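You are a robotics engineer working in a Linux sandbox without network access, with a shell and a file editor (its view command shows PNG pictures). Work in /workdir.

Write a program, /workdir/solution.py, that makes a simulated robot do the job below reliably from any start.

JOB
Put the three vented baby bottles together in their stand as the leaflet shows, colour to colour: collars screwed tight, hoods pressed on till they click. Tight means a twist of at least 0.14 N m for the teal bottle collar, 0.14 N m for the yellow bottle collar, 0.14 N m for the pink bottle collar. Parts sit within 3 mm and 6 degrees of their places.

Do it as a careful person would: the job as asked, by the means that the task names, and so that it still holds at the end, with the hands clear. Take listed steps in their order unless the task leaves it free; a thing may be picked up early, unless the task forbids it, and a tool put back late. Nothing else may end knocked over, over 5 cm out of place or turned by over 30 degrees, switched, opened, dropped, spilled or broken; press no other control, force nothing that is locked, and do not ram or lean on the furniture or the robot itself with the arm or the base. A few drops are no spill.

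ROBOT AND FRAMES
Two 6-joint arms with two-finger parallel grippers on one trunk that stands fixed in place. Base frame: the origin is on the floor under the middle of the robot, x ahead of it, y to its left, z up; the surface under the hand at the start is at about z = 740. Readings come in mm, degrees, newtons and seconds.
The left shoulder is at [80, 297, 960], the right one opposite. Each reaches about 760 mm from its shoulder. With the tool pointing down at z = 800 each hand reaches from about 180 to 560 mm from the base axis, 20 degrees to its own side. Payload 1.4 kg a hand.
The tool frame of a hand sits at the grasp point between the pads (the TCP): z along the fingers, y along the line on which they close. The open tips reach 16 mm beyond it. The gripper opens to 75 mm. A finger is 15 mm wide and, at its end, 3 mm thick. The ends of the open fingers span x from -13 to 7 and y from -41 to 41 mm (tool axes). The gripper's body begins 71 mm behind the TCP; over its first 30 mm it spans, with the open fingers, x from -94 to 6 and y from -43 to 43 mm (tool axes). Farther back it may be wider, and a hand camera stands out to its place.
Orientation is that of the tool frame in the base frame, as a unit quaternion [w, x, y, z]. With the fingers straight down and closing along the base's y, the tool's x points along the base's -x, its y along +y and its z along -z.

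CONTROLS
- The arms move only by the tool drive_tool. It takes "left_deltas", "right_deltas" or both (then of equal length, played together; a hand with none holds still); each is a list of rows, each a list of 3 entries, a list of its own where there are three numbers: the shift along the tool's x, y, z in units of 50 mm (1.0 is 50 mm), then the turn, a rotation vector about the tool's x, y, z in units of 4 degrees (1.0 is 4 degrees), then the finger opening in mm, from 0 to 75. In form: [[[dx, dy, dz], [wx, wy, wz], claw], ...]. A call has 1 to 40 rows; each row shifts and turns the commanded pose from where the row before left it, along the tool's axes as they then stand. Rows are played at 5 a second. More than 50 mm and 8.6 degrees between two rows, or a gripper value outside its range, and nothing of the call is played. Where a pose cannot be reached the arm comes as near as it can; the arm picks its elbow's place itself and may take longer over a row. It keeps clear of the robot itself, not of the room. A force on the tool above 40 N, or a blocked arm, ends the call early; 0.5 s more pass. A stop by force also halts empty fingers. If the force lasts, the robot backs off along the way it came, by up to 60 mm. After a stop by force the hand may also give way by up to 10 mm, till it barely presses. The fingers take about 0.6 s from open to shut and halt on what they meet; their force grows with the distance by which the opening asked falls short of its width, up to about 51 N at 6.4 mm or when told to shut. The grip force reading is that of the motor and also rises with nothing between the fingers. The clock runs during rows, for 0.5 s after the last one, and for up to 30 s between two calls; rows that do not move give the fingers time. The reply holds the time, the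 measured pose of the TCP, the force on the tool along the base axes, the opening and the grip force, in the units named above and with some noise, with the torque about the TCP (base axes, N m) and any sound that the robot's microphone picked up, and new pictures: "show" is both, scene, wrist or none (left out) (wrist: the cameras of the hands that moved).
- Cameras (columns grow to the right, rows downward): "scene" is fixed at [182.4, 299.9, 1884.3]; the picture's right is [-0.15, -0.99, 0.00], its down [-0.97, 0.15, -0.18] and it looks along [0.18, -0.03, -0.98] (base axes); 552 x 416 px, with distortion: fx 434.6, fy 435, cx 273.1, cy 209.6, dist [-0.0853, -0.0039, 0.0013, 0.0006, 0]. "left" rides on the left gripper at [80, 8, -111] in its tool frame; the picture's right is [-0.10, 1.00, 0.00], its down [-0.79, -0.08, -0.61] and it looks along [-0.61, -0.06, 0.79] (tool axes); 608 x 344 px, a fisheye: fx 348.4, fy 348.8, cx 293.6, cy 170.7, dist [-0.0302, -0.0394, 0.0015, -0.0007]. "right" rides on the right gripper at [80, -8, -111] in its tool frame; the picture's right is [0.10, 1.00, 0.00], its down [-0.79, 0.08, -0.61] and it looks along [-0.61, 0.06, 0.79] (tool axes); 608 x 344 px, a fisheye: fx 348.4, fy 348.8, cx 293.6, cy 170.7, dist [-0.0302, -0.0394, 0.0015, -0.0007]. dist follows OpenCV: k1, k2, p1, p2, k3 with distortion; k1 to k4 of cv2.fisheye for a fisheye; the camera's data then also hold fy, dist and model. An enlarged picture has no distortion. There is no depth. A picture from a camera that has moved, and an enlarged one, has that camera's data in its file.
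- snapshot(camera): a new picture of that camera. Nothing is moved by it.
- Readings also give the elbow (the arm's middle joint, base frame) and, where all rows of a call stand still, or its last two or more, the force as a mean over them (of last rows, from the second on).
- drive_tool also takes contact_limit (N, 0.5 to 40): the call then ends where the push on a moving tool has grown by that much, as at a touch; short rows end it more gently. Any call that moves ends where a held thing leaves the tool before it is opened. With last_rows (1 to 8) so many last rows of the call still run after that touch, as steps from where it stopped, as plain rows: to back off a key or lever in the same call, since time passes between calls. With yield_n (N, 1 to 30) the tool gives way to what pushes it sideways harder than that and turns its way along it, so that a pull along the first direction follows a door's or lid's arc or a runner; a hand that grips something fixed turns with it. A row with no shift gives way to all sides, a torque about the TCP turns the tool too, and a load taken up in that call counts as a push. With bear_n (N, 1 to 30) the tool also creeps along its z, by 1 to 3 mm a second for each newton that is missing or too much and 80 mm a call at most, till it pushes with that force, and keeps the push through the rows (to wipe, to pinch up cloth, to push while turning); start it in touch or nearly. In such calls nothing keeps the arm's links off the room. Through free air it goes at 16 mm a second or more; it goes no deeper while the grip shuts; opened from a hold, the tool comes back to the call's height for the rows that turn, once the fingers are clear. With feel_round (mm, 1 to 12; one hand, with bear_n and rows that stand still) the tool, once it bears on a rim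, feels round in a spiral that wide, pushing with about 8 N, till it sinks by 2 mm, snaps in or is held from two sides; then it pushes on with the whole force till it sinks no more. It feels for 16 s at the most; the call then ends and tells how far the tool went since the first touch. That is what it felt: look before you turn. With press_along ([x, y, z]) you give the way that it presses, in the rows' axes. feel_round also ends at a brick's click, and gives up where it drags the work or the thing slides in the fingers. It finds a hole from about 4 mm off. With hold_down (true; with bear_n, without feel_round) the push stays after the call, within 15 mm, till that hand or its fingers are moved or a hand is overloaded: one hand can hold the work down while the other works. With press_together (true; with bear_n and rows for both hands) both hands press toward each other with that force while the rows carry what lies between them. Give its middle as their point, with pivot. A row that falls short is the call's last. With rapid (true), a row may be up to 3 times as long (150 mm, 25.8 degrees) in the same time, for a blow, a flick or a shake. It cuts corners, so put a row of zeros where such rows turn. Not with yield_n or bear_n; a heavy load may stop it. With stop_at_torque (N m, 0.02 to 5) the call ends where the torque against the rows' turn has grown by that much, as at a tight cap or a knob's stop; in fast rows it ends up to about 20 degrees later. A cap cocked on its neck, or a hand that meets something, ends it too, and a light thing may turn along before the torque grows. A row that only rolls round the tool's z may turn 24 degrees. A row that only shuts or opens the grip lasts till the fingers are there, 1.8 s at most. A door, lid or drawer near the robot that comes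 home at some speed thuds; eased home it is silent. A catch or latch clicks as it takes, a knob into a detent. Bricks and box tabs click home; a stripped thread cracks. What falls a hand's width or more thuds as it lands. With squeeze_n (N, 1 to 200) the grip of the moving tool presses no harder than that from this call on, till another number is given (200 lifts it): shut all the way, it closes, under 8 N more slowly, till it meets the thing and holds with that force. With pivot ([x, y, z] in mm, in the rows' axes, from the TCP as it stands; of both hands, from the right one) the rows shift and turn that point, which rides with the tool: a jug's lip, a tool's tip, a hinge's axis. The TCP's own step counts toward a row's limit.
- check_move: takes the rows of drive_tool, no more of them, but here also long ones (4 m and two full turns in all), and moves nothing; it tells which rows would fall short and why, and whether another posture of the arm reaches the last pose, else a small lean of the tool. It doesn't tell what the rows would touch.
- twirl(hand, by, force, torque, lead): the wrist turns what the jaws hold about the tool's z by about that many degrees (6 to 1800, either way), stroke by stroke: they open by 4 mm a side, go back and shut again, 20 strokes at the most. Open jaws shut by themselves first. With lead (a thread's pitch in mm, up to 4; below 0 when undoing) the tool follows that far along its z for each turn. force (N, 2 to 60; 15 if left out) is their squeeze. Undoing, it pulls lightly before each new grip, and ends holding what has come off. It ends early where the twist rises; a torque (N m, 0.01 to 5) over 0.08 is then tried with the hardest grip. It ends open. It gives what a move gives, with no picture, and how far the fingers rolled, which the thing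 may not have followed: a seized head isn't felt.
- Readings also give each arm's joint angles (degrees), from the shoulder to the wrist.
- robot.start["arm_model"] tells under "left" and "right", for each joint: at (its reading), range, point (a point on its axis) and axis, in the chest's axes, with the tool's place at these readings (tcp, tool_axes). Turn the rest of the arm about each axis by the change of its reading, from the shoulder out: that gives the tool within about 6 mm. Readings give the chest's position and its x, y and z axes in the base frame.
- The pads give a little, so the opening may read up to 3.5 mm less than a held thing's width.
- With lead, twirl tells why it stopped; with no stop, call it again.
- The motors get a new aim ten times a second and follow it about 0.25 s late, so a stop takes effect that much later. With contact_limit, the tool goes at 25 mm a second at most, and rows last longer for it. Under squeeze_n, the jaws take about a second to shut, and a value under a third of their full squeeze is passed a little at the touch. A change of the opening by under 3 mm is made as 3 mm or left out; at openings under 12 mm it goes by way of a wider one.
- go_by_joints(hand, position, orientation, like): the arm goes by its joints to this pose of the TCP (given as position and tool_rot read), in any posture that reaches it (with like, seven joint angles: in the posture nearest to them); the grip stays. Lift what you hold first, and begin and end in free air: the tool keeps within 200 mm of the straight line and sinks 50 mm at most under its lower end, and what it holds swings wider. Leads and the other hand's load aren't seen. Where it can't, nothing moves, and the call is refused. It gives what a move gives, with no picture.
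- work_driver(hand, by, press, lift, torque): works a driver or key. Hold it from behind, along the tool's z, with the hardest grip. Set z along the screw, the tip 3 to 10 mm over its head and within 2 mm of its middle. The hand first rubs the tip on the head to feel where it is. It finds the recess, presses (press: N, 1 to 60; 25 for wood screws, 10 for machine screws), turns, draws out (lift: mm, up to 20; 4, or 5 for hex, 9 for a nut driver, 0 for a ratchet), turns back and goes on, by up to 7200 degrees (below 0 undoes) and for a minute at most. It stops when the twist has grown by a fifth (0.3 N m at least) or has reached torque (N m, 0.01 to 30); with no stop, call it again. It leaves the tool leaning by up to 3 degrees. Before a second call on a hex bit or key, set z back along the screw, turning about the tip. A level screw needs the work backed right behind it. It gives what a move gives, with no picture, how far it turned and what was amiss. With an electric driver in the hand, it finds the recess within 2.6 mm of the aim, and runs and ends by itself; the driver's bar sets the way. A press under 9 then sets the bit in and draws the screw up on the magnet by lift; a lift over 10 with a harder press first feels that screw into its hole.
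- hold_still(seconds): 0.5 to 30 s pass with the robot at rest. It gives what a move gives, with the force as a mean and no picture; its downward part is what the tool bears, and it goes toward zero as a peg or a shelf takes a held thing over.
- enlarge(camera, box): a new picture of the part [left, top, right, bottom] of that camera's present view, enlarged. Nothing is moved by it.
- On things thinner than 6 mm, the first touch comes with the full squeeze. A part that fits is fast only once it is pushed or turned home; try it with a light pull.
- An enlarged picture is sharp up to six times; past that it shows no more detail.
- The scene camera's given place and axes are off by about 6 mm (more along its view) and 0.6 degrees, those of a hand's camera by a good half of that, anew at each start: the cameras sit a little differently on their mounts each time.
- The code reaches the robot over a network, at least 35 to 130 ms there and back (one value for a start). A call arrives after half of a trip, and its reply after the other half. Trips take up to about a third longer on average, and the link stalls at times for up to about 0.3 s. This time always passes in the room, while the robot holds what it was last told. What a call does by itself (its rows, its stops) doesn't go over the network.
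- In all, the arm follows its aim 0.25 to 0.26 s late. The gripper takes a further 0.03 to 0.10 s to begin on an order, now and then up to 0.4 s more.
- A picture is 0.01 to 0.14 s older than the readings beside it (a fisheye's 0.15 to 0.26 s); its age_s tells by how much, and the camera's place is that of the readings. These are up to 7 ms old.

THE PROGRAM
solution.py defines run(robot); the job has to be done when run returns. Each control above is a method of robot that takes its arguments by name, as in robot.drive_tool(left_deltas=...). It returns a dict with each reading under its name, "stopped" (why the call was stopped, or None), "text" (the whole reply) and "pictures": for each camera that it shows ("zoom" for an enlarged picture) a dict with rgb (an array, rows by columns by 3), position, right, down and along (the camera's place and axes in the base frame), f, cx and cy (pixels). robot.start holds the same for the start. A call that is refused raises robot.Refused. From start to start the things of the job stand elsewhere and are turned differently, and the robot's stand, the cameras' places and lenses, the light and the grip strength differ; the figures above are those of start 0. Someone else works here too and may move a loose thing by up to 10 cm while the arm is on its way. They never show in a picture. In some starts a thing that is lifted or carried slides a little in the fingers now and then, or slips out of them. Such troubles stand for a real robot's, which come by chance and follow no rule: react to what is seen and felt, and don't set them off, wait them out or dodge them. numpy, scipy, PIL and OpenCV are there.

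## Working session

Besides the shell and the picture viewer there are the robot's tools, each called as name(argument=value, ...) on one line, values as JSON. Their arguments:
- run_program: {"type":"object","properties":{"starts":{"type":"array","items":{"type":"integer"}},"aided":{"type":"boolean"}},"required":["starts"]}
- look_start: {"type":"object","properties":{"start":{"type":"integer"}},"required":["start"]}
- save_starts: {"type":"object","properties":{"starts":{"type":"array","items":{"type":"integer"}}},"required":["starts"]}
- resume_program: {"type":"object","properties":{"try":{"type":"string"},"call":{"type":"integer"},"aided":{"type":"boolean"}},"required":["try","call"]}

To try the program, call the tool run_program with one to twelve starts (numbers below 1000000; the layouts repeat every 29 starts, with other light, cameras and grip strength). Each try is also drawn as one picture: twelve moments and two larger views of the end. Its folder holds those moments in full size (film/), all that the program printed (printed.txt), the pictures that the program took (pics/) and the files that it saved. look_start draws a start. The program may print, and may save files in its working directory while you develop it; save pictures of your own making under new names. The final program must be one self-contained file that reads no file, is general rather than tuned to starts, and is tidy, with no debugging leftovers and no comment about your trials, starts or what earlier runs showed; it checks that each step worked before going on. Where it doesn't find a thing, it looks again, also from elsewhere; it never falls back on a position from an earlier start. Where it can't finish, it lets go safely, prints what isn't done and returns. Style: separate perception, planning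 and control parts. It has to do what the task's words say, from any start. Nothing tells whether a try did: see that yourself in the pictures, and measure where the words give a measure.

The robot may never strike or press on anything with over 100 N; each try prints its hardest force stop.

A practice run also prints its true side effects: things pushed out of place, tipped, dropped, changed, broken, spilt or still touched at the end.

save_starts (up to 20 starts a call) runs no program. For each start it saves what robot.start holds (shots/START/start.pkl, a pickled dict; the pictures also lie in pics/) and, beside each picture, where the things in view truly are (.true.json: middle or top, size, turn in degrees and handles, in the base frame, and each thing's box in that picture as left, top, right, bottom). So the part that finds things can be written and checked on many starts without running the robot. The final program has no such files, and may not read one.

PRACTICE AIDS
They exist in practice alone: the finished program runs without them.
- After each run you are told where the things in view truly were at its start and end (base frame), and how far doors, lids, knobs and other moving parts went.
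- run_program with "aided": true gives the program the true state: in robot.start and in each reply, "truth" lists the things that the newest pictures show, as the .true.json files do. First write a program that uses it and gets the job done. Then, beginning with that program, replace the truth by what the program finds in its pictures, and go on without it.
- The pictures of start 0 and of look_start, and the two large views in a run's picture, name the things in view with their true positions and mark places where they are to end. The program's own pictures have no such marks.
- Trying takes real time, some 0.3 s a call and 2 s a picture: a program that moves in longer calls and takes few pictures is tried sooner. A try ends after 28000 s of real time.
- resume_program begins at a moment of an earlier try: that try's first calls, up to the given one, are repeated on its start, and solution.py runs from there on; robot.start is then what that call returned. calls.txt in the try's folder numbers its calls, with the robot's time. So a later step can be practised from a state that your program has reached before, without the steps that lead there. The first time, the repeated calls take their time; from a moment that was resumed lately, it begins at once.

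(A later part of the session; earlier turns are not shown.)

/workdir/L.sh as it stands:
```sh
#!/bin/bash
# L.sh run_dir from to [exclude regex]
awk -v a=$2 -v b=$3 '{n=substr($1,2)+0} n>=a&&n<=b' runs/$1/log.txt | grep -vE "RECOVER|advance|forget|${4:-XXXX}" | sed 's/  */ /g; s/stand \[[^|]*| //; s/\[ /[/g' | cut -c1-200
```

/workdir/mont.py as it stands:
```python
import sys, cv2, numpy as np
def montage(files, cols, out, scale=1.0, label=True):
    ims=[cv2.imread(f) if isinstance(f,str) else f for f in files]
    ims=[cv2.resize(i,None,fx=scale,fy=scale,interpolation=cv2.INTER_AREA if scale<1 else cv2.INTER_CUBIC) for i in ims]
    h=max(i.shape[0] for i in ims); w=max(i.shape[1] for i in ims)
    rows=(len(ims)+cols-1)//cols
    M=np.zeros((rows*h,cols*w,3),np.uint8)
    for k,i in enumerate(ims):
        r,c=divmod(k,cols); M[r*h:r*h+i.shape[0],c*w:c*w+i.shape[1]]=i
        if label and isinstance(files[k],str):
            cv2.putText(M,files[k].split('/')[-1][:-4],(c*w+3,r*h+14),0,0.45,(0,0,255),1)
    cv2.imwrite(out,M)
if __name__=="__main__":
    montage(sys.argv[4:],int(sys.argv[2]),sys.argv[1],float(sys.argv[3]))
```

run_program(starts=[6,13,15,17,19,0,10], aided=true)

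```text
start 6: the program ran to its end; ended at 1393 s after 648 calls; force stops 0; side effects: none; picture: runs/043_start6/film.png
truly, at the start (base frame, mm): bottle stand middle [334.0, 43.0, 756.0], turned -96.0 degrees; teal vented bottle middle [318.0, 252.0, 794.0], turned 128.0 degrees; vent tube middle [557.0, 259.0, 783.0], turned -14.0 degrees; latex teat middle [318.0, -253.0, 760.0], turned -5.0 degrees; yellow vented bottle middle [332.0, 352.0, 794.0], turned 96.0 degrees; vent tube middle [375.0, 474.0, 783.0], turned -129.0 degrees; latex teat middle [525.0, -222.0, 760.0], turned 70.0 degrees; pink vented bottle middle [460.0, 233.0, 794.0], turned -101.0 degrees; vent tube middle [618.0, 408.0, 783.0], turned -70.0 degrees; latex teat middle [748.0, -180.0, 760.0], turned -108.0 degrees; teal bottle collar middle [526.0, -84.0, 750.0], turned -22.0 degrees; teal teat hood middle [296.0, -189.0, 762.0], turned -95.0 degrees; yellow bottle collar middle [647.0, -135.0, 750.0], turned 162.0 degrees; yellow teat hood middle [472.0, 37.0, 762.0], turned 179.0 degrees; pink bottle collar middle [425.0, -164.0, 750.0], turned 173.0 degrees; pink teat hood middle [431.0, -292.0, 762.0], turned 166.0 degrees
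truly, at the end (base frame, mm): bottle stand middle [333.0, 43.0, 756.0], turned -96.0 degrees; teal vented bottle middle [342.0, 124.0, 802.0], turned 17.0 degrees; vent tube middle [333.0, 44.0, 827.0], turned -102.0 degrees; latex teat middle [333.0, 44.0, 878.0], turned 24.0 degrees; yellow vented bottle middle [333.0, 44.0, 802.0], turned -29.0 degrees; vent tube middle [342.0, 124.0, 827.0], turned 116.0 degrees; pink vented bottle middle [324.0, -36.0, 802.0], turned 150.0 degrees; vent tube middle [325.0, -36.0, 827.0], turned 172.0 degrees; latex teat middle [324.0, -36.0, 878.0], turned -125.0 degrees; teal bottle collar middle [342.0, 124.0, 855.0], turned 132.0 degrees; teal teat hood middle [342.0, 124.0, 881.0], turned -76.0 degrees; yellow bottle collar middle [333.0, 44.0, 855.0], turned -22.0 degrees; yellow teat hood middle [333.0, 44.0, 881.0], turned 167.0 degrees; pink bottle collar middle [324.0, -36.0, 855.0], turned -26.0 degrees; pink teat hood middle [324.0, -36.0, 881.0], turned -121.0 degrees; vent drying holder middle [520.0, 420.0, 781.0], turned -90.0 degrees
All three bottles are put together.

start 13: the program ran to its end; ended at 1325 s after 639 calls; force stops 0; side effects: none; picture: runs/043_start13/film.png
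truly, at the start (base frame, mm): bottle stand middle [445.0, 149.0, 756.0], turned -92.0 degrees; teal vented bottle middle [253.0, 502.0, 794.0], turned -16.0 degrees; vent tube middle [547.0, 553.0, 783.0], turned -88.0 degrees; latex teat middle [259.0, 49.0, 760.0], turned 84.0 degrees; yellow vented bottle middle [560.0, 88.0, 794.0], turned -46.0 degrees; vent tube middle [405.0, 357.0, 783.0], turned -149.0 degrees; latex teat middle [509.0, -228.0, 760.0], turned -113.0 degrees; pink vented bottle middle [328.0, 276.0, 794.0], turned 175.0 degrees; vent tube middle [462.0, 440.0, 783.0], turned -175.0 degrees; latex teat middle [374.0, -273.0, 760.0], turned -86.0 degrees; teal bottle collar middle [342.0, 81.0, 750.0], turned -53.0 degrees; teal teat hood middle [301.0, -220.0, 762.0], turned -169.0 degrees; yellow bottle collar middle [403.0, -86.0, 750.0], turned 69.0 degrees; yellow teat hood middle [553.0, -110.0, 762.0], turned -56.0 degrees; pink bottle collar middle [250.0, -58.0, 750.0], turned -141.0 degrees; pink teat hood middle [411.0, -190.0, 762.0], turned 11.0 degrees
truly, at the end (base frame, mm): bottle stand middle [443.0, 149.0, 756.0], turned -92.0 degrees; teal vented bottle middle [445.0, 229.0, 802.0], turned -106.0 degrees; vent tube middle [443.0, 148.0, 827.0], turned 163.0 degrees; latex teat middle [445.0, 229.0, 878.0], turned 84.0 degrees; yellow vented bottle middle [443.0, 149.0, 802.0], turned -139.0 degrees; vent tube middle [445.0, 229.0, 827.0], turned 132.0 degrees; latex teat middle [443.0, 148.0, 878.0], turned -133.0 degrees; pink vented bottle middle [440.0, 69.0, 802.0], turned 65.0 degrees; vent tube middle [441.0, 69.0, 827.0], turned 79.0 degrees; latex teat middle [441.0, 69.0, 878.0], turned -83.0 degrees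; teal bottle collar middle [445.0, 229.0, 855.0], turned -162.0 degrees; teal teat hood middle [445.0, 229.0, 881.0], turned -114.0 degrees; yellow bottle collar middle [443.0, 149.0, 855.0], turned 179.0 degrees; yellow teat hood middle [443.0, 149.0, 881.0], turned -19.0 degrees; pink bottle collar middle [440.0, 69.0, 855.0], turned 15.0 degrees; pink teat hood middle [440.0, 69.0, 881.0], turned 35.0 degrees
All three bottles are put together.

start 15: the program ran to its end; ended at 993 s after 528 calls; force stops 0; side effects: none; picture: runs/043_start15/film.png
truly, at the start (base frame, mm): bottle stand middle [440.0, 174.0, 756.0], turned -1.0 degrees; teal vented bottle middle [247.0, 331.0, 794.0], turned -114.0 degrees; vent tube middle [439.0, 510.0, 783.0], turned 39.0 degrees; latex teat middle [221.0, 64.0, 760.0], turned 53.0 degrees; yellow vented bottle middle [254.0, 444.0, 794.0], turned 22.0 degrees; vent tube middle [549.0, 452.0, 783.0], turned 44.0 degrees; latex teat middle [400.0, -268.0, 760.0], turned 134.0 degrees; pink vented bottle middle [338.0, 298.0, 794.0], turned 175.0 degrees; vent tube middle [564.0, 376.0, 783.0], turned 18.0 degrees; latex teat middle [322.0, -112.0, 760.0], turned 59.0 degrees; teal bottle collar middle [365.0, 29.0, 750.0], turned 45.0 degrees; teal teat hood middle [263.0, 138.0, 762.0], turned -173.0 degrees; yellow bottle collar middle [456.0, 14.0, 750.0], turned -162.0 degrees; yellow teat hood middle [493.0, -155.0, 762.0], turned 59.0 degrees; pink bottle collar middle [511.0, -75.0, 750.0], turned 96.0 degrees; pink teat hood middle [640.0, -224.0, 762.0], turned 27.0 degrees
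truly, at the end (base frame, mm): bottle stand middle [440.0, 174.0, 756.0], turned -1.0 degrees; teal vented bottle middle [360.0, 175.0, 802.0], turned -175.0 degrees; vent tube middle [359.0, 176.0, 827.0], turned -51.0 degrees; latex teat middle [441.0, 174.0, 878.0], turned -158.0 degrees; yellow vented bottle middle [440.0, 174.0, 802.0], turned -57.0 degrees; vent tube middle [441.0, 174.0, 827.0], turned 9.0 degrees; latex teat middle [360.0, 176.0, 878.0], turned -178.0 degrees; pink vented bottle middle [519.0, 173.0, 802.0], turned 162.0 degrees; vent tube middle [519.0, 173.0, 827.0], turned -5.0 degrees; latex teat middle [520.0, 173.0, 878.0], turned 102.0 degrees; teal bottle collar middle [365.0, 29.0, 750.0], turned 45.0 degrees; teal teat hood middle [263.0, 138.0, 762.0], turned -173.0 degrees; yellow bottle collar middle [456.0, 14.0, 750.0], turned -162.0 degrees; yellow teat hood middle [493.0, -155.0, 762.0], turned 59.0 degrees; pink bottle collar middle [519.0, 173.0, 859.0], turned 131.0 degrees; pink teat hood middle [640.0, -224.0, 762.0], turned 27.0 degrees
Trying again: the teat is not to be seen in front of the hand.
Trying again: the teat is not to be seen in front of the hand.
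Trying again: a place is out of reach.
Trying again: a place is out of reach.
Trying again: a place is out of reach.
Trying again: a place is out of reach.
Trying again: a place is out of reach.
Trying again: a place is out of reach.
Trying again: a place is out of reach.
Trying again: a place is out of reach.
Trying again: a place is out of reach.
Trying again: a place is out of reach.
Trying again: a place is out of reach.
Trying again: a place is out of reach.
Trying again: a place is out of reach.
Trying again: a place is out of reach.
Trying again: a place is out of reach.
Trying again: a place is out of reach.
Trying again: a place is out of reach.
Trying again: a place is out of reach.
Trying again: a place is out of reach.
Trying again: a place is out of reach.
Trying again: a place is out of reach.
Trying again: a place is out of reach.
Trying again: a place is out of reach.
Trying again: a place is out of reach.
Trying again: a place is out of reach.
Trying again: a place is out of reach.
Trying again: a place is out of reach.
Stopping: the collars take too many tries
Not done: teal collar, yellow collar, pink collar, teal hood, yellow hood, pink hood.

start 17: the program ran to its end; ended at 1428 s after 674 calls; force stops 0; side effects: none; picture: runs/043_start17/film.png
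truly, at the start (base frame, mm): bottle stand middle [405.0, 267.0, 756.0], turned -178.0 degrees; teal vented bottle middle [465.0, 424.0, 794.0], turned 157.0 degrees; vent tube middle [433.0, 573.0, 783.0], turned 62.0 degrees; latex teat middle [385.0, -30.0, 760.0], turned 21.0 degrees; yellow vented bottle middle [297.0, 94.0, 794.0], turned 109.0 degrees; vent tube middle [654.0, 550.0, 783.0], turned -71.0 degrees; latex teat middle [600.0, 160.0, 760.0], turned -63.0 degrees; pink vented bottle middle [630.0, 245.0, 794.0], turned 41.0 degrees; vent tube middle [398.0, 122.0, 783.0], turned -164.0 degrees; latex teat middle [465.0, -176.0, 760.0], turned -16.0 degrees; teal bottle collar middle [544.0, -162.0, 750.0], turned -8.0 degrees; teal teat hood middle [500.0, 13.0, 762.0], turned -174.0 degrees; yellow bottle collar middle [479.0, 132.0, 750.0], turned 100.0 degrees; yellow teat hood middle [630.0, -23.0, 762.0], turned -2.0 degrees; pink bottle collar middle [317.0, -187.0, 750.0], turned 30.0 degrees; pink teat hood middle [480.0, -300.0, 762.0], turned 135.0 degrees
truly, at the end (base frame, mm): bottle stand middle [405.0, 267.0, 756.0], turned -178.0 degrees; teal vented bottle middle [485.0, 270.0, 802.0], turned 75.0 degrees; vent tube middle [405.0, 268.0, 827.0], turned -43.0 degrees; yellow vented bottle middle [404.0, 267.0, 802.0], turned 92.0 degrees; vent tube middle [326.0, 264.0, 827.0], turned 155.0 degrees; pink vented bottle middle [325.0, 263.0, 802.0], turned -47.0 degrees; vent tube middle [486.0, 271.0, 827.0], turned 152.0 degrees; latex teat middle [326.0, 264.0, 878.0], turned -65.0 degrees; teal bottle collar middle [485.0, 270.0, 855.0], turned 144.0 degrees; teal teat hood middle [485.0, 270.0, 881.0], turned -143.0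 degrees; yellow bottle collar middle [404.0, 267.0, 855.0], turned -127.0 degrees; yellow teat hood middle [404.0, 267.0, 881.0], turned 16.0 degrees; pink bottle collar middle [325.0, 263.0, 855.0], turned -164.0 degrees; pink teat hood middle [325.0, 263.0, 881.0], turned -159.0 degrees
Trying again: the fingers missed the pink collar and stopped 0 mm apart.
Trying again: the pink collar is not where it was.
All three bottles are put together.

start 19: the program ran to its end; ended at 437 s after 232 calls; force stops 0; side effects: none; picture: runs/043_start19/film.png
truly, at the start (base frame, mm): bottle stand middle [553.0, 74.0, 756.0], turned -80.0 degrees; teal vented bottle middle [705.0, 360.0, 794.0], turned -5.0 degrees; vent tube middle [378.0, 180.0, 783.0], turned -26.0 degrees; latex teat middle [618.0, -160.0, 760.0], turned 158.0 degrees; yellow vented bottle middle [448.0, 257.0, 794.0], turned 90.0 degrees; vent tube middle [470.0, 364.0, 783.0], turned 64.0 degrees; latex teat middle [368.0, -37.0, 760.0], turned 13.0 degrees; pink vented bottle middle [677.0, -21.0, 794.0], turned -100.0 degrees; vent tube middle [541.0, 443.0, 783.0], turned 37.0 degrees; latex teat middle [433.0, -415.0, 760.0], turned -60.0 degrees; teal bottle collar middle [502.0, -247.0, 750.0], turned -167.0 degrees; teal teat hood middle [532.0, -124.0, 762.0], turned 25.0 degrees; yellow bottle collar middle [447.0, -162.0, 750.0], turned -63.0 degrees; yellow teat hood middle [686.0, -267.0, 762.0], turned -160.0 degrees; pink bottle collar middle [526.0, -324.0, 750.0], turned 93.0 degrees; pink teat hood middle [357.0, -190.0, 762.0], turned -38.0 degrees
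truly, at the end (base frame, mm): bottle stand middle [553.0, 74.0, 756.0], turned -80.0 degrees; teal vented bottle middle [705.0, 360.0, 794.0], turned -5.0 degrees; vent tube middle [378.0, 180.0, 783.0], turned -26.0 degrees; latex teat middle [618.0, -160.0, 760.0], turned 158.0 degrees; yellow vented bottle middle [553.0, 74.0, 802.0], turned 51.0 degrees; vent tube middle [470.0, 364.0, 783.0], turned 64.0 degrees; latex teat middle [368.0, -37.0, 760.0], turned 13.0 degrees; pink vented bottle middle [568.0, -4.0, 802.0], turned -94.0 degrees; vent tube middle [541.0, 443.0, 783.0], turned 37.0 degrees; latex teat middle [433.0, -415.0, 760.0], turned -60.0 degrees; teal bottle collar middle [502.0, -247.0, 750.0], turned -167.0 degrees; teal teat hood middle [532.0, -124.0, 762.0], turned 25.0 degrees; yellow bottle collar middle [447.0, -162.0, 750.0], turned -63.0 degrees; yellow teat hood middle [686.0, -267.0, 762.0], turned -160.0 degrees; pink bottle collar middle [526.0, -324.0, 750.0], turned 93.0 degrees; pink teat hood middle [357.0, -190.0, 762.0], turned -38.0 degrees
Trying again: the teal bottle is not to be seen in front of the hand.
Trying again: a bottle's colour wasn't known.
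Trying again: a bottle's colour wasn't known.
Trying again: a bottle's colour wasn't known.
Trying again: a bottle's colour wasn't known.
Trying again: a bottle's colour wasn't known.
Trying again: a bottle's colour wasn't known.
Trying again: a bottle's colour wasn't known.
Trying again: a bottle's colour wasn't known.
Trying again: a bottle's colour wasn't known.
Trying again: a bottle's colour wasn't known.
Trying again: a bottle's colour wasn't known.
Trying again: a bottle's colour wasn't known.
Trying again: a bottle's colour wasn't known.
Trying again: a bottle's colour wasn't known.
Trying again: a bottle's colour wasn't known.
Trying again: a bottle's colour wasn't known.
Trying again: a bottle's colour wasn't known.
Trying again: a bottle's colour wasn't known.
Trying again: a bottle's colour wasn't known.
Trying again: a bottle's colour wasn't known.
Trying again: a bottle's colour wasn't known.
Trying again: a bottle's colour wasn't known.
Trying again: a bottle's colour wasn't known.
Trying again: a bottle's colour wasn't known.
Trying again: a bottle's colour wasn't known.
Stopping: the bottles take too many tries
Not done: teal bottle, teal vent, yellow vent, pink vent, teal teat, yellow teat, pink teat, teal collar, yellow collar, pink collar, teal hood, yellow hood, pink hood.

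start 0: the program ran to its end; ended at 1364 s after 657 calls; force stops 0; side effects: none; picture: runs/043_start0/film.png
truly, at the start (base frame, mm): bottle stand middle [444.0, 245.0, 756.0], turned 85.0 degrees; teal vented bottle middle [423.0, 639.0, 794.0], turned 60.0 degrees; vent tube middle [626.0, 656.0, 783.0], turned 173.0 degrees; latex teat middle [300.0, 27.0, 760.0], turned 37.0 degrees; yellow vented bottle middle [299.0, 465.0, 794.0], turned 74.0 degrees; vent tube middle [582.0, 455.0, 783.0], turned 102.0 degrees; latex teat middle [329.0, 170.0, 760.0], turned -167.0 degrees; pink vented bottle middle [424.0, 497.0, 794.0], turned -78.0 degrees; vent tube middle [335.0, 330.0, 783.0], turned -121.0 degrees; latex teat middle [255.0, 128.0, 760.0], turned 61.0 degrees; teal bottle collar middle [252.0, -136.0, 750.0], turned -161.0 degrees; teal teat hood middle [594.0, 290.0, 762.0], turned -146.0 degrees; yellow bottle collar middle [385.0, 6.0, 750.0], turned -10.0 degrees; yellow teat hood middle [650.0, 23.0, 762.0], turned 76.0 degrees; pink bottle collar middle [436.0, -94.0, 750.0], turned -128.0 degrees; pink teat hood middle [570.0, 56.0, 762.0], turned -10.0 degrees
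truly, at the end (base frame, mm): bottle stand middle [442.0, 245.0, 756.0], turned 84.0 degrees; teal vented bottle middle [435.0, 166.0, 802.0], turned -108.0 degrees; vent tube middle [435.0, 166.0, 827.0], turned 72.0 degrees; latex teat middle [451.0, 326.0, 878.0], turned -30.0 degrees; yellow vented bottle middle [442.0, 246.0, 802.0], turned -79.0 degrees; vent tube middle [443.0, 247.0, 827.0], turned 34.0 degrees; pink vented bottle middle [450.0, 325.0, 802.0], turned 157.0 degrees; vent tube middle [451.0, 326.0, 827.0], turned 136.0 degrees; latex teat middle [442.0, 246.0, 878.0], turned 55.0 degrees; teal bottle collar middle [435.0, 166.0, 855.0], turned -9.0 degrees; teal teat hood middle [435.0, 166.0, 881.0], turned -128.0 degrees; yellow bottle collar middle [442.0, 246.0, 855.0], turned 155.0 degrees; yellow teat hood middle [442.0, 246.0, 881.0], turned 94.0 degrees; pink bottle collar middle [450.0, 325.0, 855.0], turned -7.0 degrees; pink teat hood middle [450.0, 325.0, 881.0], turned -4.0 degrees
All three bottles are put together.

start 10: the program ran to its end; ended at 1562 s after 725 calls; force stops 0; side effects: none; picture: runs/043_start10/film.png
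truly, at the start (base frame, mm): bottle stand middle [484.0, 90.0, 756.0], turned -90.0 degrees; teal vented bottle middle [432.0, 384.0, 794.0], turned 23.0 degrees; vent tube middle [607.0, 292.0, 783.0], turned -138.0 degrees; latex teat middle [315.0, -150.0, 760.0], turned 62.0 degrees; yellow vented bottle middle [298.0, 325.0, 794.0], turned 60.0 degrees; vent tube middle [611.0, 144.0, 783.0], turned 145.0 degrees; latex teat middle [314.0, -349.0, 760.0], turned -173.0 degrees; pink vented bottle middle [472.0, 280.0, 794.0], turned 69.0 degrees; vent tube middle [562.0, 416.0, 755.0], turned -101.0 degrees; latex teat middle [366.0, 66.0, 760.0], turned 2.0 degrees; teal bottle collar middle [372.0, -262.0, 750.0], turned 11.0 degrees; teal teat hood middle [524.0, -278.0, 762.0], turned 165.0 degrees; yellow bottle collar middle [335.0, 180.0, 750.0], turned 84.0 degrees; yellow teat hood middle [609.0, -51.0, 762.0], turned 101.0 degrees; pink bottle collar middle [388.0, -66.0, 750.0], turned -172.0 degrees; pink teat hood middle [702.0, -247.0, 762.0], turned 89.0 degrees
truly, at the end (base frame, mm): bottle stand middle [483.0, 90.0, 756.0], turned -90.0 degrees; teal vented bottle middle [484.0, 170.0, 802.0], turned -59.0 degrees; vent tube middle [483.0, 10.0, 827.0], turned -177.0 degrees; latex teat middle [483.0, 170.0, 878.0], turned 38.0 degrees; yellow vented bottle middle [484.0, 90.0, 802.0], turned -46.0 degrees; vent tube middle [483.0, 170.0, 827.0], turned 88.0 degrees; pink vented bottle middle [482.0, 10.0, 802.0], turned -41.0 degrees; vent tube middle [485.0, 91.0, 827.0], turned -159.0 degrees; latex teat middle [483.0, 10.0, 878.0], turned -65.0 degrees; teal bottle collar middle [484.0, 170.0, 855.0], turned 169.0 degrees;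 teal teat hood middle [484.0, 170.0, 881.0], turned -147.0 degrees; yellow bottle collar middle [484.0, 90.0, 855.0], turned 178.0 degrees; yellow teat hood middle [484.0, 90.0, 881.0], turned 114.0 degrees; pink bottle collar middle [482.0, 10.0, 855.0], turned -48.0 degrees; pink teat hood middle [482.0, 10.0, 881.0], turned 137.0 degrees
All three bottles are put together.
```

```bash
cd /workdir && grep -n ">>>" runs/043_start15/log.txt | head -5; ./L.sh 043_start15 195 440 'settle|held q|sight|onseat|truth' | head -70
```

```text
122:#215 423s  >>> Trying again: the teat is not to be seen in front of the hand.
155:#254 512s  >>> Trying again: the teat is not to be seen in front of the hand.
234:#368 754s  >>> Trying again: a place is out of reach.
238:#374 763s  >>> Trying again: a place is out of reach.
242:#380 772s  >>> Trying again: a place is out of reach.
#205 403s lowered True F [-3.4 0.1 -0.7]
#208 408s locate pink bottle q0.64 n59 d [0.7 0.4 0.1] 
#208 408s PICK Move(2 left teat@[224.6 63.6 740. ] lean-10 )
#210 413s DOUBT teat@[224.7 63.6 740. ]
#215 423s locate teat q0.48 n118 d [-0.9 0.6 1.6] FAILED
#215 423s FORGOT teat@[224.8 63.5 740. ] in reach_for merit 0.5
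#215 423s >>> Trying again: the teat is not to be seen in front of the hand.
#218 428s SEARCH [teat]
#222 437s note teat@[224.9 63.3 740. ] (0.8331888914108276,)
#222 437s locate yellow bottle q0.77 n38 d [2.2 -1.6 0.4] 
#222 437s locate teal bottle q0.73 n36 d [1.2 -0.7 0.1] FAILED
#235 463s locate teal bottle q0.60 n56 d [0. 0.5 0.4] 
#246 491s searched; missing []
#246 491s PICK Move(2 left teat@[224.6 63.7 740. ] lean-10 )
#249 501s DOUBT teat@[224.6 63.7 740. ]
#254 512s locate teat q0.50 n118 d [-0.6 1.2 2.1] FAILED
#254 512s FORGOT teat@[224.6 63.6 740.1] in reach_for merit 0.5
#254 512s >>> Trying again: the teat is not to be seen in front of the hand.
#257 517s SEARCH [teat]
#261 527s note teat@[225.2 63.7 740. ] (0.8292928338050842,)
#261 527s locate teal bottle q0.66 n27 d [0.6 0. 0.2] FAILED
#272 547s locate yellow bottle q0.61 n28 d [4.9 -1.6 -0. ] 
#274 552s locate teal bottle q0.49 n41 d [-0.1 0.8 0.2] FAILED
#285 580s searched; missing []
#285 580s PICK Move(2 left teat@[224.6 63.8 740. ] lean-10 )
#288 590s DOUBT teat@[224.6 63.8 740. ]
#293 600s locate teat q0.56 n118 d [-0.1 0.7 2.2] 
#297 609s gap 25.7 crept [0.2 -0.2 -0.2]
#298 611s INSERT left yellow well@[442.7 174.5 739.9]
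#309 633s lowered True F [-1.3 0.2 0.9]
#316 648s locate yellow bottle q0.55 n29 d [0.9 -1.7 -0.1] 
#316 648s PICK Move(1 right teat@[403. -266.5 740. ] lean34 )
#326 673s gap 25.4 crept [0.1 0.4 0.1]
#327 676s INSERT right teal well@[363.4 175.3 739.6]
#337 692s lowered True F [-2.8 -3.6 0.2]
#344 702s PICK Move(1 left pink collar@[513.7 -74.6 740.2] lean34 )
#353 726s gap 48.8 crept [0.4 -0. 0.2]
#354 729s INSERT left pink well@[523.3 173.4 739.8]
#358 738s locate pink bottle q0.45 n17 d [3.5 -0.1 0.2] FAILED
#360 741s locate pink bottle q0.60 n77 d [0.2 0. 0.3] 
#362 744s lowered True F [-0.6 1.1 1.2]
#365 748s RUN_DOWN pink well@[523.2 173.4 739.8]
#368 754s >>> Trying again: a place is out of reach.
#371 759s RUN_DOWN pink well@[523.6 173.5 739.8]
#374 763s >>> Trying again: a place is out of reach.
#377 768s RUN_DOWN pink well@[523.5 173.6 739.8]
#380 772s >>> Trying again: a place is out of reach.
#383 777s RUN_DOWN pink well@[523.6 173.5 739.8]
#386 781s >>> Trying again: a place is out of reach.
#389 786s RUN_DOWN pink well@[523.6 173.5 739.8]
#392 790s >>> Trying again: a place is out of reach.
#395 795s RUN_DOWN pink well@[523.5 173.5 739.8]
#398 798s >>> Trying again: a place is out of reach.
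#401 803s RUN_DOWN pink well@[523.6 173.5 739.8]
#404 807s >>> Trying again: a place is out of reach.
#407 812s RUN_DOWN pink well@[523.6 173.5 739.8]
#410 816s >>> Trying again: a place is out of reach.
#413 821s RUN_DOWN pink well@[523.6 173.5 739.8]
#416 825s >>> Trying again: a place is out of reach.
#419 830s RUN_DOWN pink well@[523.6 173.5 739.8]
#422 834s >>> Trying again: a place is out of reach.
#425 839s RUN_DOWN pink well@[523.6 173.5 739.8]
#428 842s >>> Trying again: a place is out of reach.
#431 847s RUN_DOWN pink well@[523.6 173.5 739.8]
#434 851s >>> Trying again: a place is out of reach.
#437 856s RUN_DOWN pink well@[523.6 173.5 739.8]
#440 860s >>> Trying again: a place is out of reach.
```

```bash
cd /workdir && ./L.sh 043_start19 0 125 'settle|held q|sight|onseat|truth' | head -50; echo; grep -n ">>>" runs/043_start17/log.txt
```

```text
#27 65s note yellow hood@[244.9 556.8 740.1] (0.7750033140182495,)
#30 76s SURVEY [(teat, 2), (yellow hood, 0)] missing [] slabs [array([615., 315., 822.]), array([833.4, 27.4, 870. ])] shift [array([-2.1, -1.1, 0.3]), array([14. , -3.5, 0.1])]
#30 76s PICK Move(3 right pink bottle@[676.3 -24.8 740. ] lean49 )
#39 102s gap 50.8 crept [-0.1 0. -0.1]
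#40 104s INSERT right pink well@[565. -8.3 740. ]
#52 126s lowered False F [-2.4 -1.9 6.5]
#59 137s lowered True F [-1.4 -1.2 2.1]
#62 142s PICK Move(1 left yellow bottle@[445.2 253.6 740.1] lean28 )
#74 172s gap 51.0 crept [-0. -0.5 0. ]
#75 174s INSERT left yellow well@[550.8 70.3 740.1]
#86 193s lowered True F [-0.7 -0.3 5.7]
#89 198s PICK Move(3 left teal bottle@[703.6 357.3 739.9] lean45 )
#94 207s locate teal bottle q0.41 n103 d [0.3 0.4 0.2] FAILED
#94 207s FORGOT teal bottle@[703.7 357.5 739.9] in reach_for merit 0.5
#94 207s >>> Trying again: the teal bottle is not to be seen in front of the hand.
#97 213s SEARCH [bottle]

190:#368 770s  >>> Trying again: the fingers missed the pink collar and stopped 0 mm apart.
196:#373 778s  >>> Trying again: the pink collar is not where it was.
348:#674 1428s  >>> All three bottles are put together.
```

```bash
cd /workdir && ./L.sh 043_start19 94 160 'settle|held q|sight|onseat|truth' | head -30; ./L.sh 043_start17 355 385; ls runs/043_start19/v01[0-4]* | tr '\n' ' '; python3 mont.py tmp/a.png 2 1.25 runs/043_start15/v0210.jpg runs/043_start15/pics/$(ls runs/043_start15/pics | sort -n | sed -n '1p') runs/043_start15/f0215.jpg runs/043_start19/f0094.jpg runs/043_start19/v0091.jpg runs/043_start19/v0099.jpg
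```

```text
#94 207s locate teal bottle q0.41 n103 d [0.3 0.4 0.2] FAILED
#94 207s FORGOT teal bottle@[703.7 357.5 739.9] in reach_for merit 0.5
#94 207s >>> Trying again: the teal bottle is not to be seen in front of the hand.
#97 213s SEARCH [bottle]
#127 305s note bottle@[796.5 -187.3 770.5] ax[-0.4 57.1 -4.8] (np.float64(0.7278265196968008),)
#127 305s note bottle@[810.2 476. 765.9] ax[-41.6 -39.4 0.1] (0.636568546295166,)
#127 305s locate teal well q0.64 n39 d [0.3 0.3 -0.1] 
#129 312s note bottle@[778.5 -57.3 768.4] ax[-2.9 57.2 -2.4] (np.float64(0.6260035563752336),)
#131 319s searched; missing []
#133 324s >>> Trying again: a bottle's colour wasn't known.
#137 328s >>> Trying again: a bottle's colour wasn't known.
#141 332s >>> Trying again: a bottle's colour wasn't known.
#145 337s >>> Trying again: a bottle's colour wasn't known.
#149 341s >>> Trying again: a bottle's colour wasn't known.
#153 346s >>> Trying again: a bottle's colour wasn't known.
#157 350s FORGOT bottle@[808.9 473. 765.8] ax[-41.6 -39.4 0.1] in review merit 0.6
#157 350s >>> Trying again: a bottle's colour wasn't known.
#357 744s onseat yellow capped q0.73 n169 d [-1.5 -0.4 -0.1] ax [0.5 0.3] 
#357 744s truth: tube [405 268 827] t0 z784.0 | bottle [405 267 802] t0 z748.0 | teat [405 268 878] t0 z858.0 | collar [405 267 855] t0 z844.0
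#357 744s PICK Move(3 left pink collar@[328.9 -190.7 740.1] lean22 )
#366 765s settle x3 step mm [-0.5 1.1 -1.2]
#368 770s >>> Trying again: the fingers missed the pink collar and stopped 0 mm apart.
#371 775s PICK Move(3 left pink collar@[328.8 -190.6 740.1] lean22 )
#373 778s FORGOT pink collar@[328.8 -190.6 740.1] in review merit 1.5
#373 778s note pink collar@[341.4 -100.3 740. ] (np.float64(0.6212859006410234),)
#373 778s >>> Trying again: the pink collar is not where it was.
#376 784s SEARCH [pink collar]
#378 786s searched; missing []
#378 786s PICK Move(3 left pink collar@[341.4 -100.2 740. ] lean15 )
runs/043_start19/v0101.jpg runs/043_start19/v0103.jpg runs/043_start19/v0110.jpg runs/043_start19/v0112.jpg runs/043_start19/v0114.jpg runs/043_start19/v0116.jpg runs/043_start19/v0118.jpg runs/043_start19/v0120.jpg runs/043_start19/v0122.jpg runs/043_start19/v0125.jpg runs/043_start19/v0127.jpg runs/043_start19/v0129.jpg runs/043_start19/v0131.jpg runs/043_start19/v0133.jpg runs/043_start19/v0137.jpg runs/043_start19/v0141.jpg runs/043_start19/v0145.jpg runs/043_start19/v0149.jpg Traceback (most recent call last):
  File "/workdir/mont.py", line 14, in <module>
    montage(sys.argv[4:],int(sys.argv[2]),sys.argv[1],float(sys.argv[3]))
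    ~~~~~~~^^^^^^^^^^^^^^^^^^^^^^^^^^^^^^^^^^^^^^^^^^^^^^^^^^^^^^^^^^^^^^
  File "/workdir/mont.py", line 4, in montage
    ims=[cv2.resize(i,None,fx=scale,fy=scale,interpolation=cv2.INTER_AREA if scale<1 else cv2.INTER_CUBIC) for i in ims]
         ~~~~~~~~~~^^^^^^^^^^^^^^^^^^^^^^^^^^^^^^^^^^^^^^^^^^^^^^^^^^^^^^^^^^^^^^^^^^^^^^^^^^^^^^^^^^^^^^^
cv2.error: OpenCV(4.12.0) /io/opencv/modules/imgproc/src/resize.cpp:4208: error: (-215:Assertion failed) !ssize.empty() in function 'resize'
```

View /workdir/tmp/a.png

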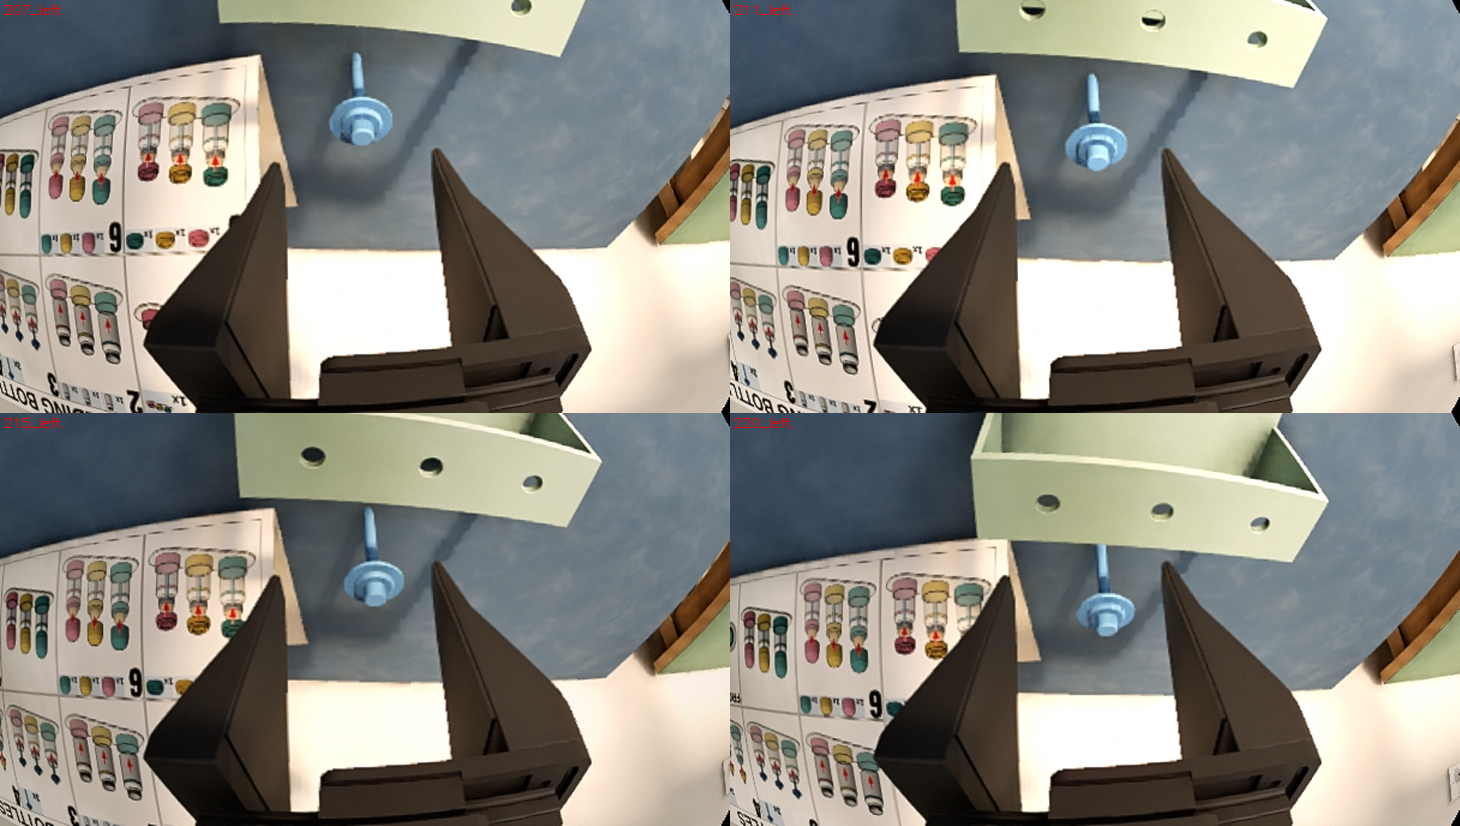

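```bash
cd /workdir && ls runs/043_start15/[vf]02[01]* runs/043_start19/[vf]009* | tr '\n' ' '; python3 - <<'E'
import cv2,numpy as np,glob
fs=['runs/043_start15/v0210.jpg','runs/043_start15/f0215.jpg','runs/043_start19/f0094.jpg']+sorted(glob.glob('runs/043_start19/v009[1-2].jpg'))[:1]+['runs/043_start19/v0101.jpg','runs/043_start19/v0127.jpg']
ims=[cv2.resize(cv2.imread(f),(790,447)) for f in fs]
for im,f in zip(ims,fs): cv2.putText(im,f[9:],(3,15),0,.5,(0,0,255))
cv2.imwrite('tmp/a.png',np.vstack([np.hstack(ims[i:i+2]) for i in (0,2,4)]))
E
```

```text
runs/043_start15/f0215.jpg runs/043_start15/v0203.jpg runs/043_start15/v0205.jpg runs/043_start15/v0208.jpg runs/043_start15/v0210.jpg runs/043_start15/v0212.jpg runs/043_start15/v0215.jpg runs/043_start19/f0094.jpg runs/043_start19/f0099.jpg runs/043_start19/v0091.jpg runs/043_start19/v0094.jpg runs/043_start19/v0099.jpg 
```

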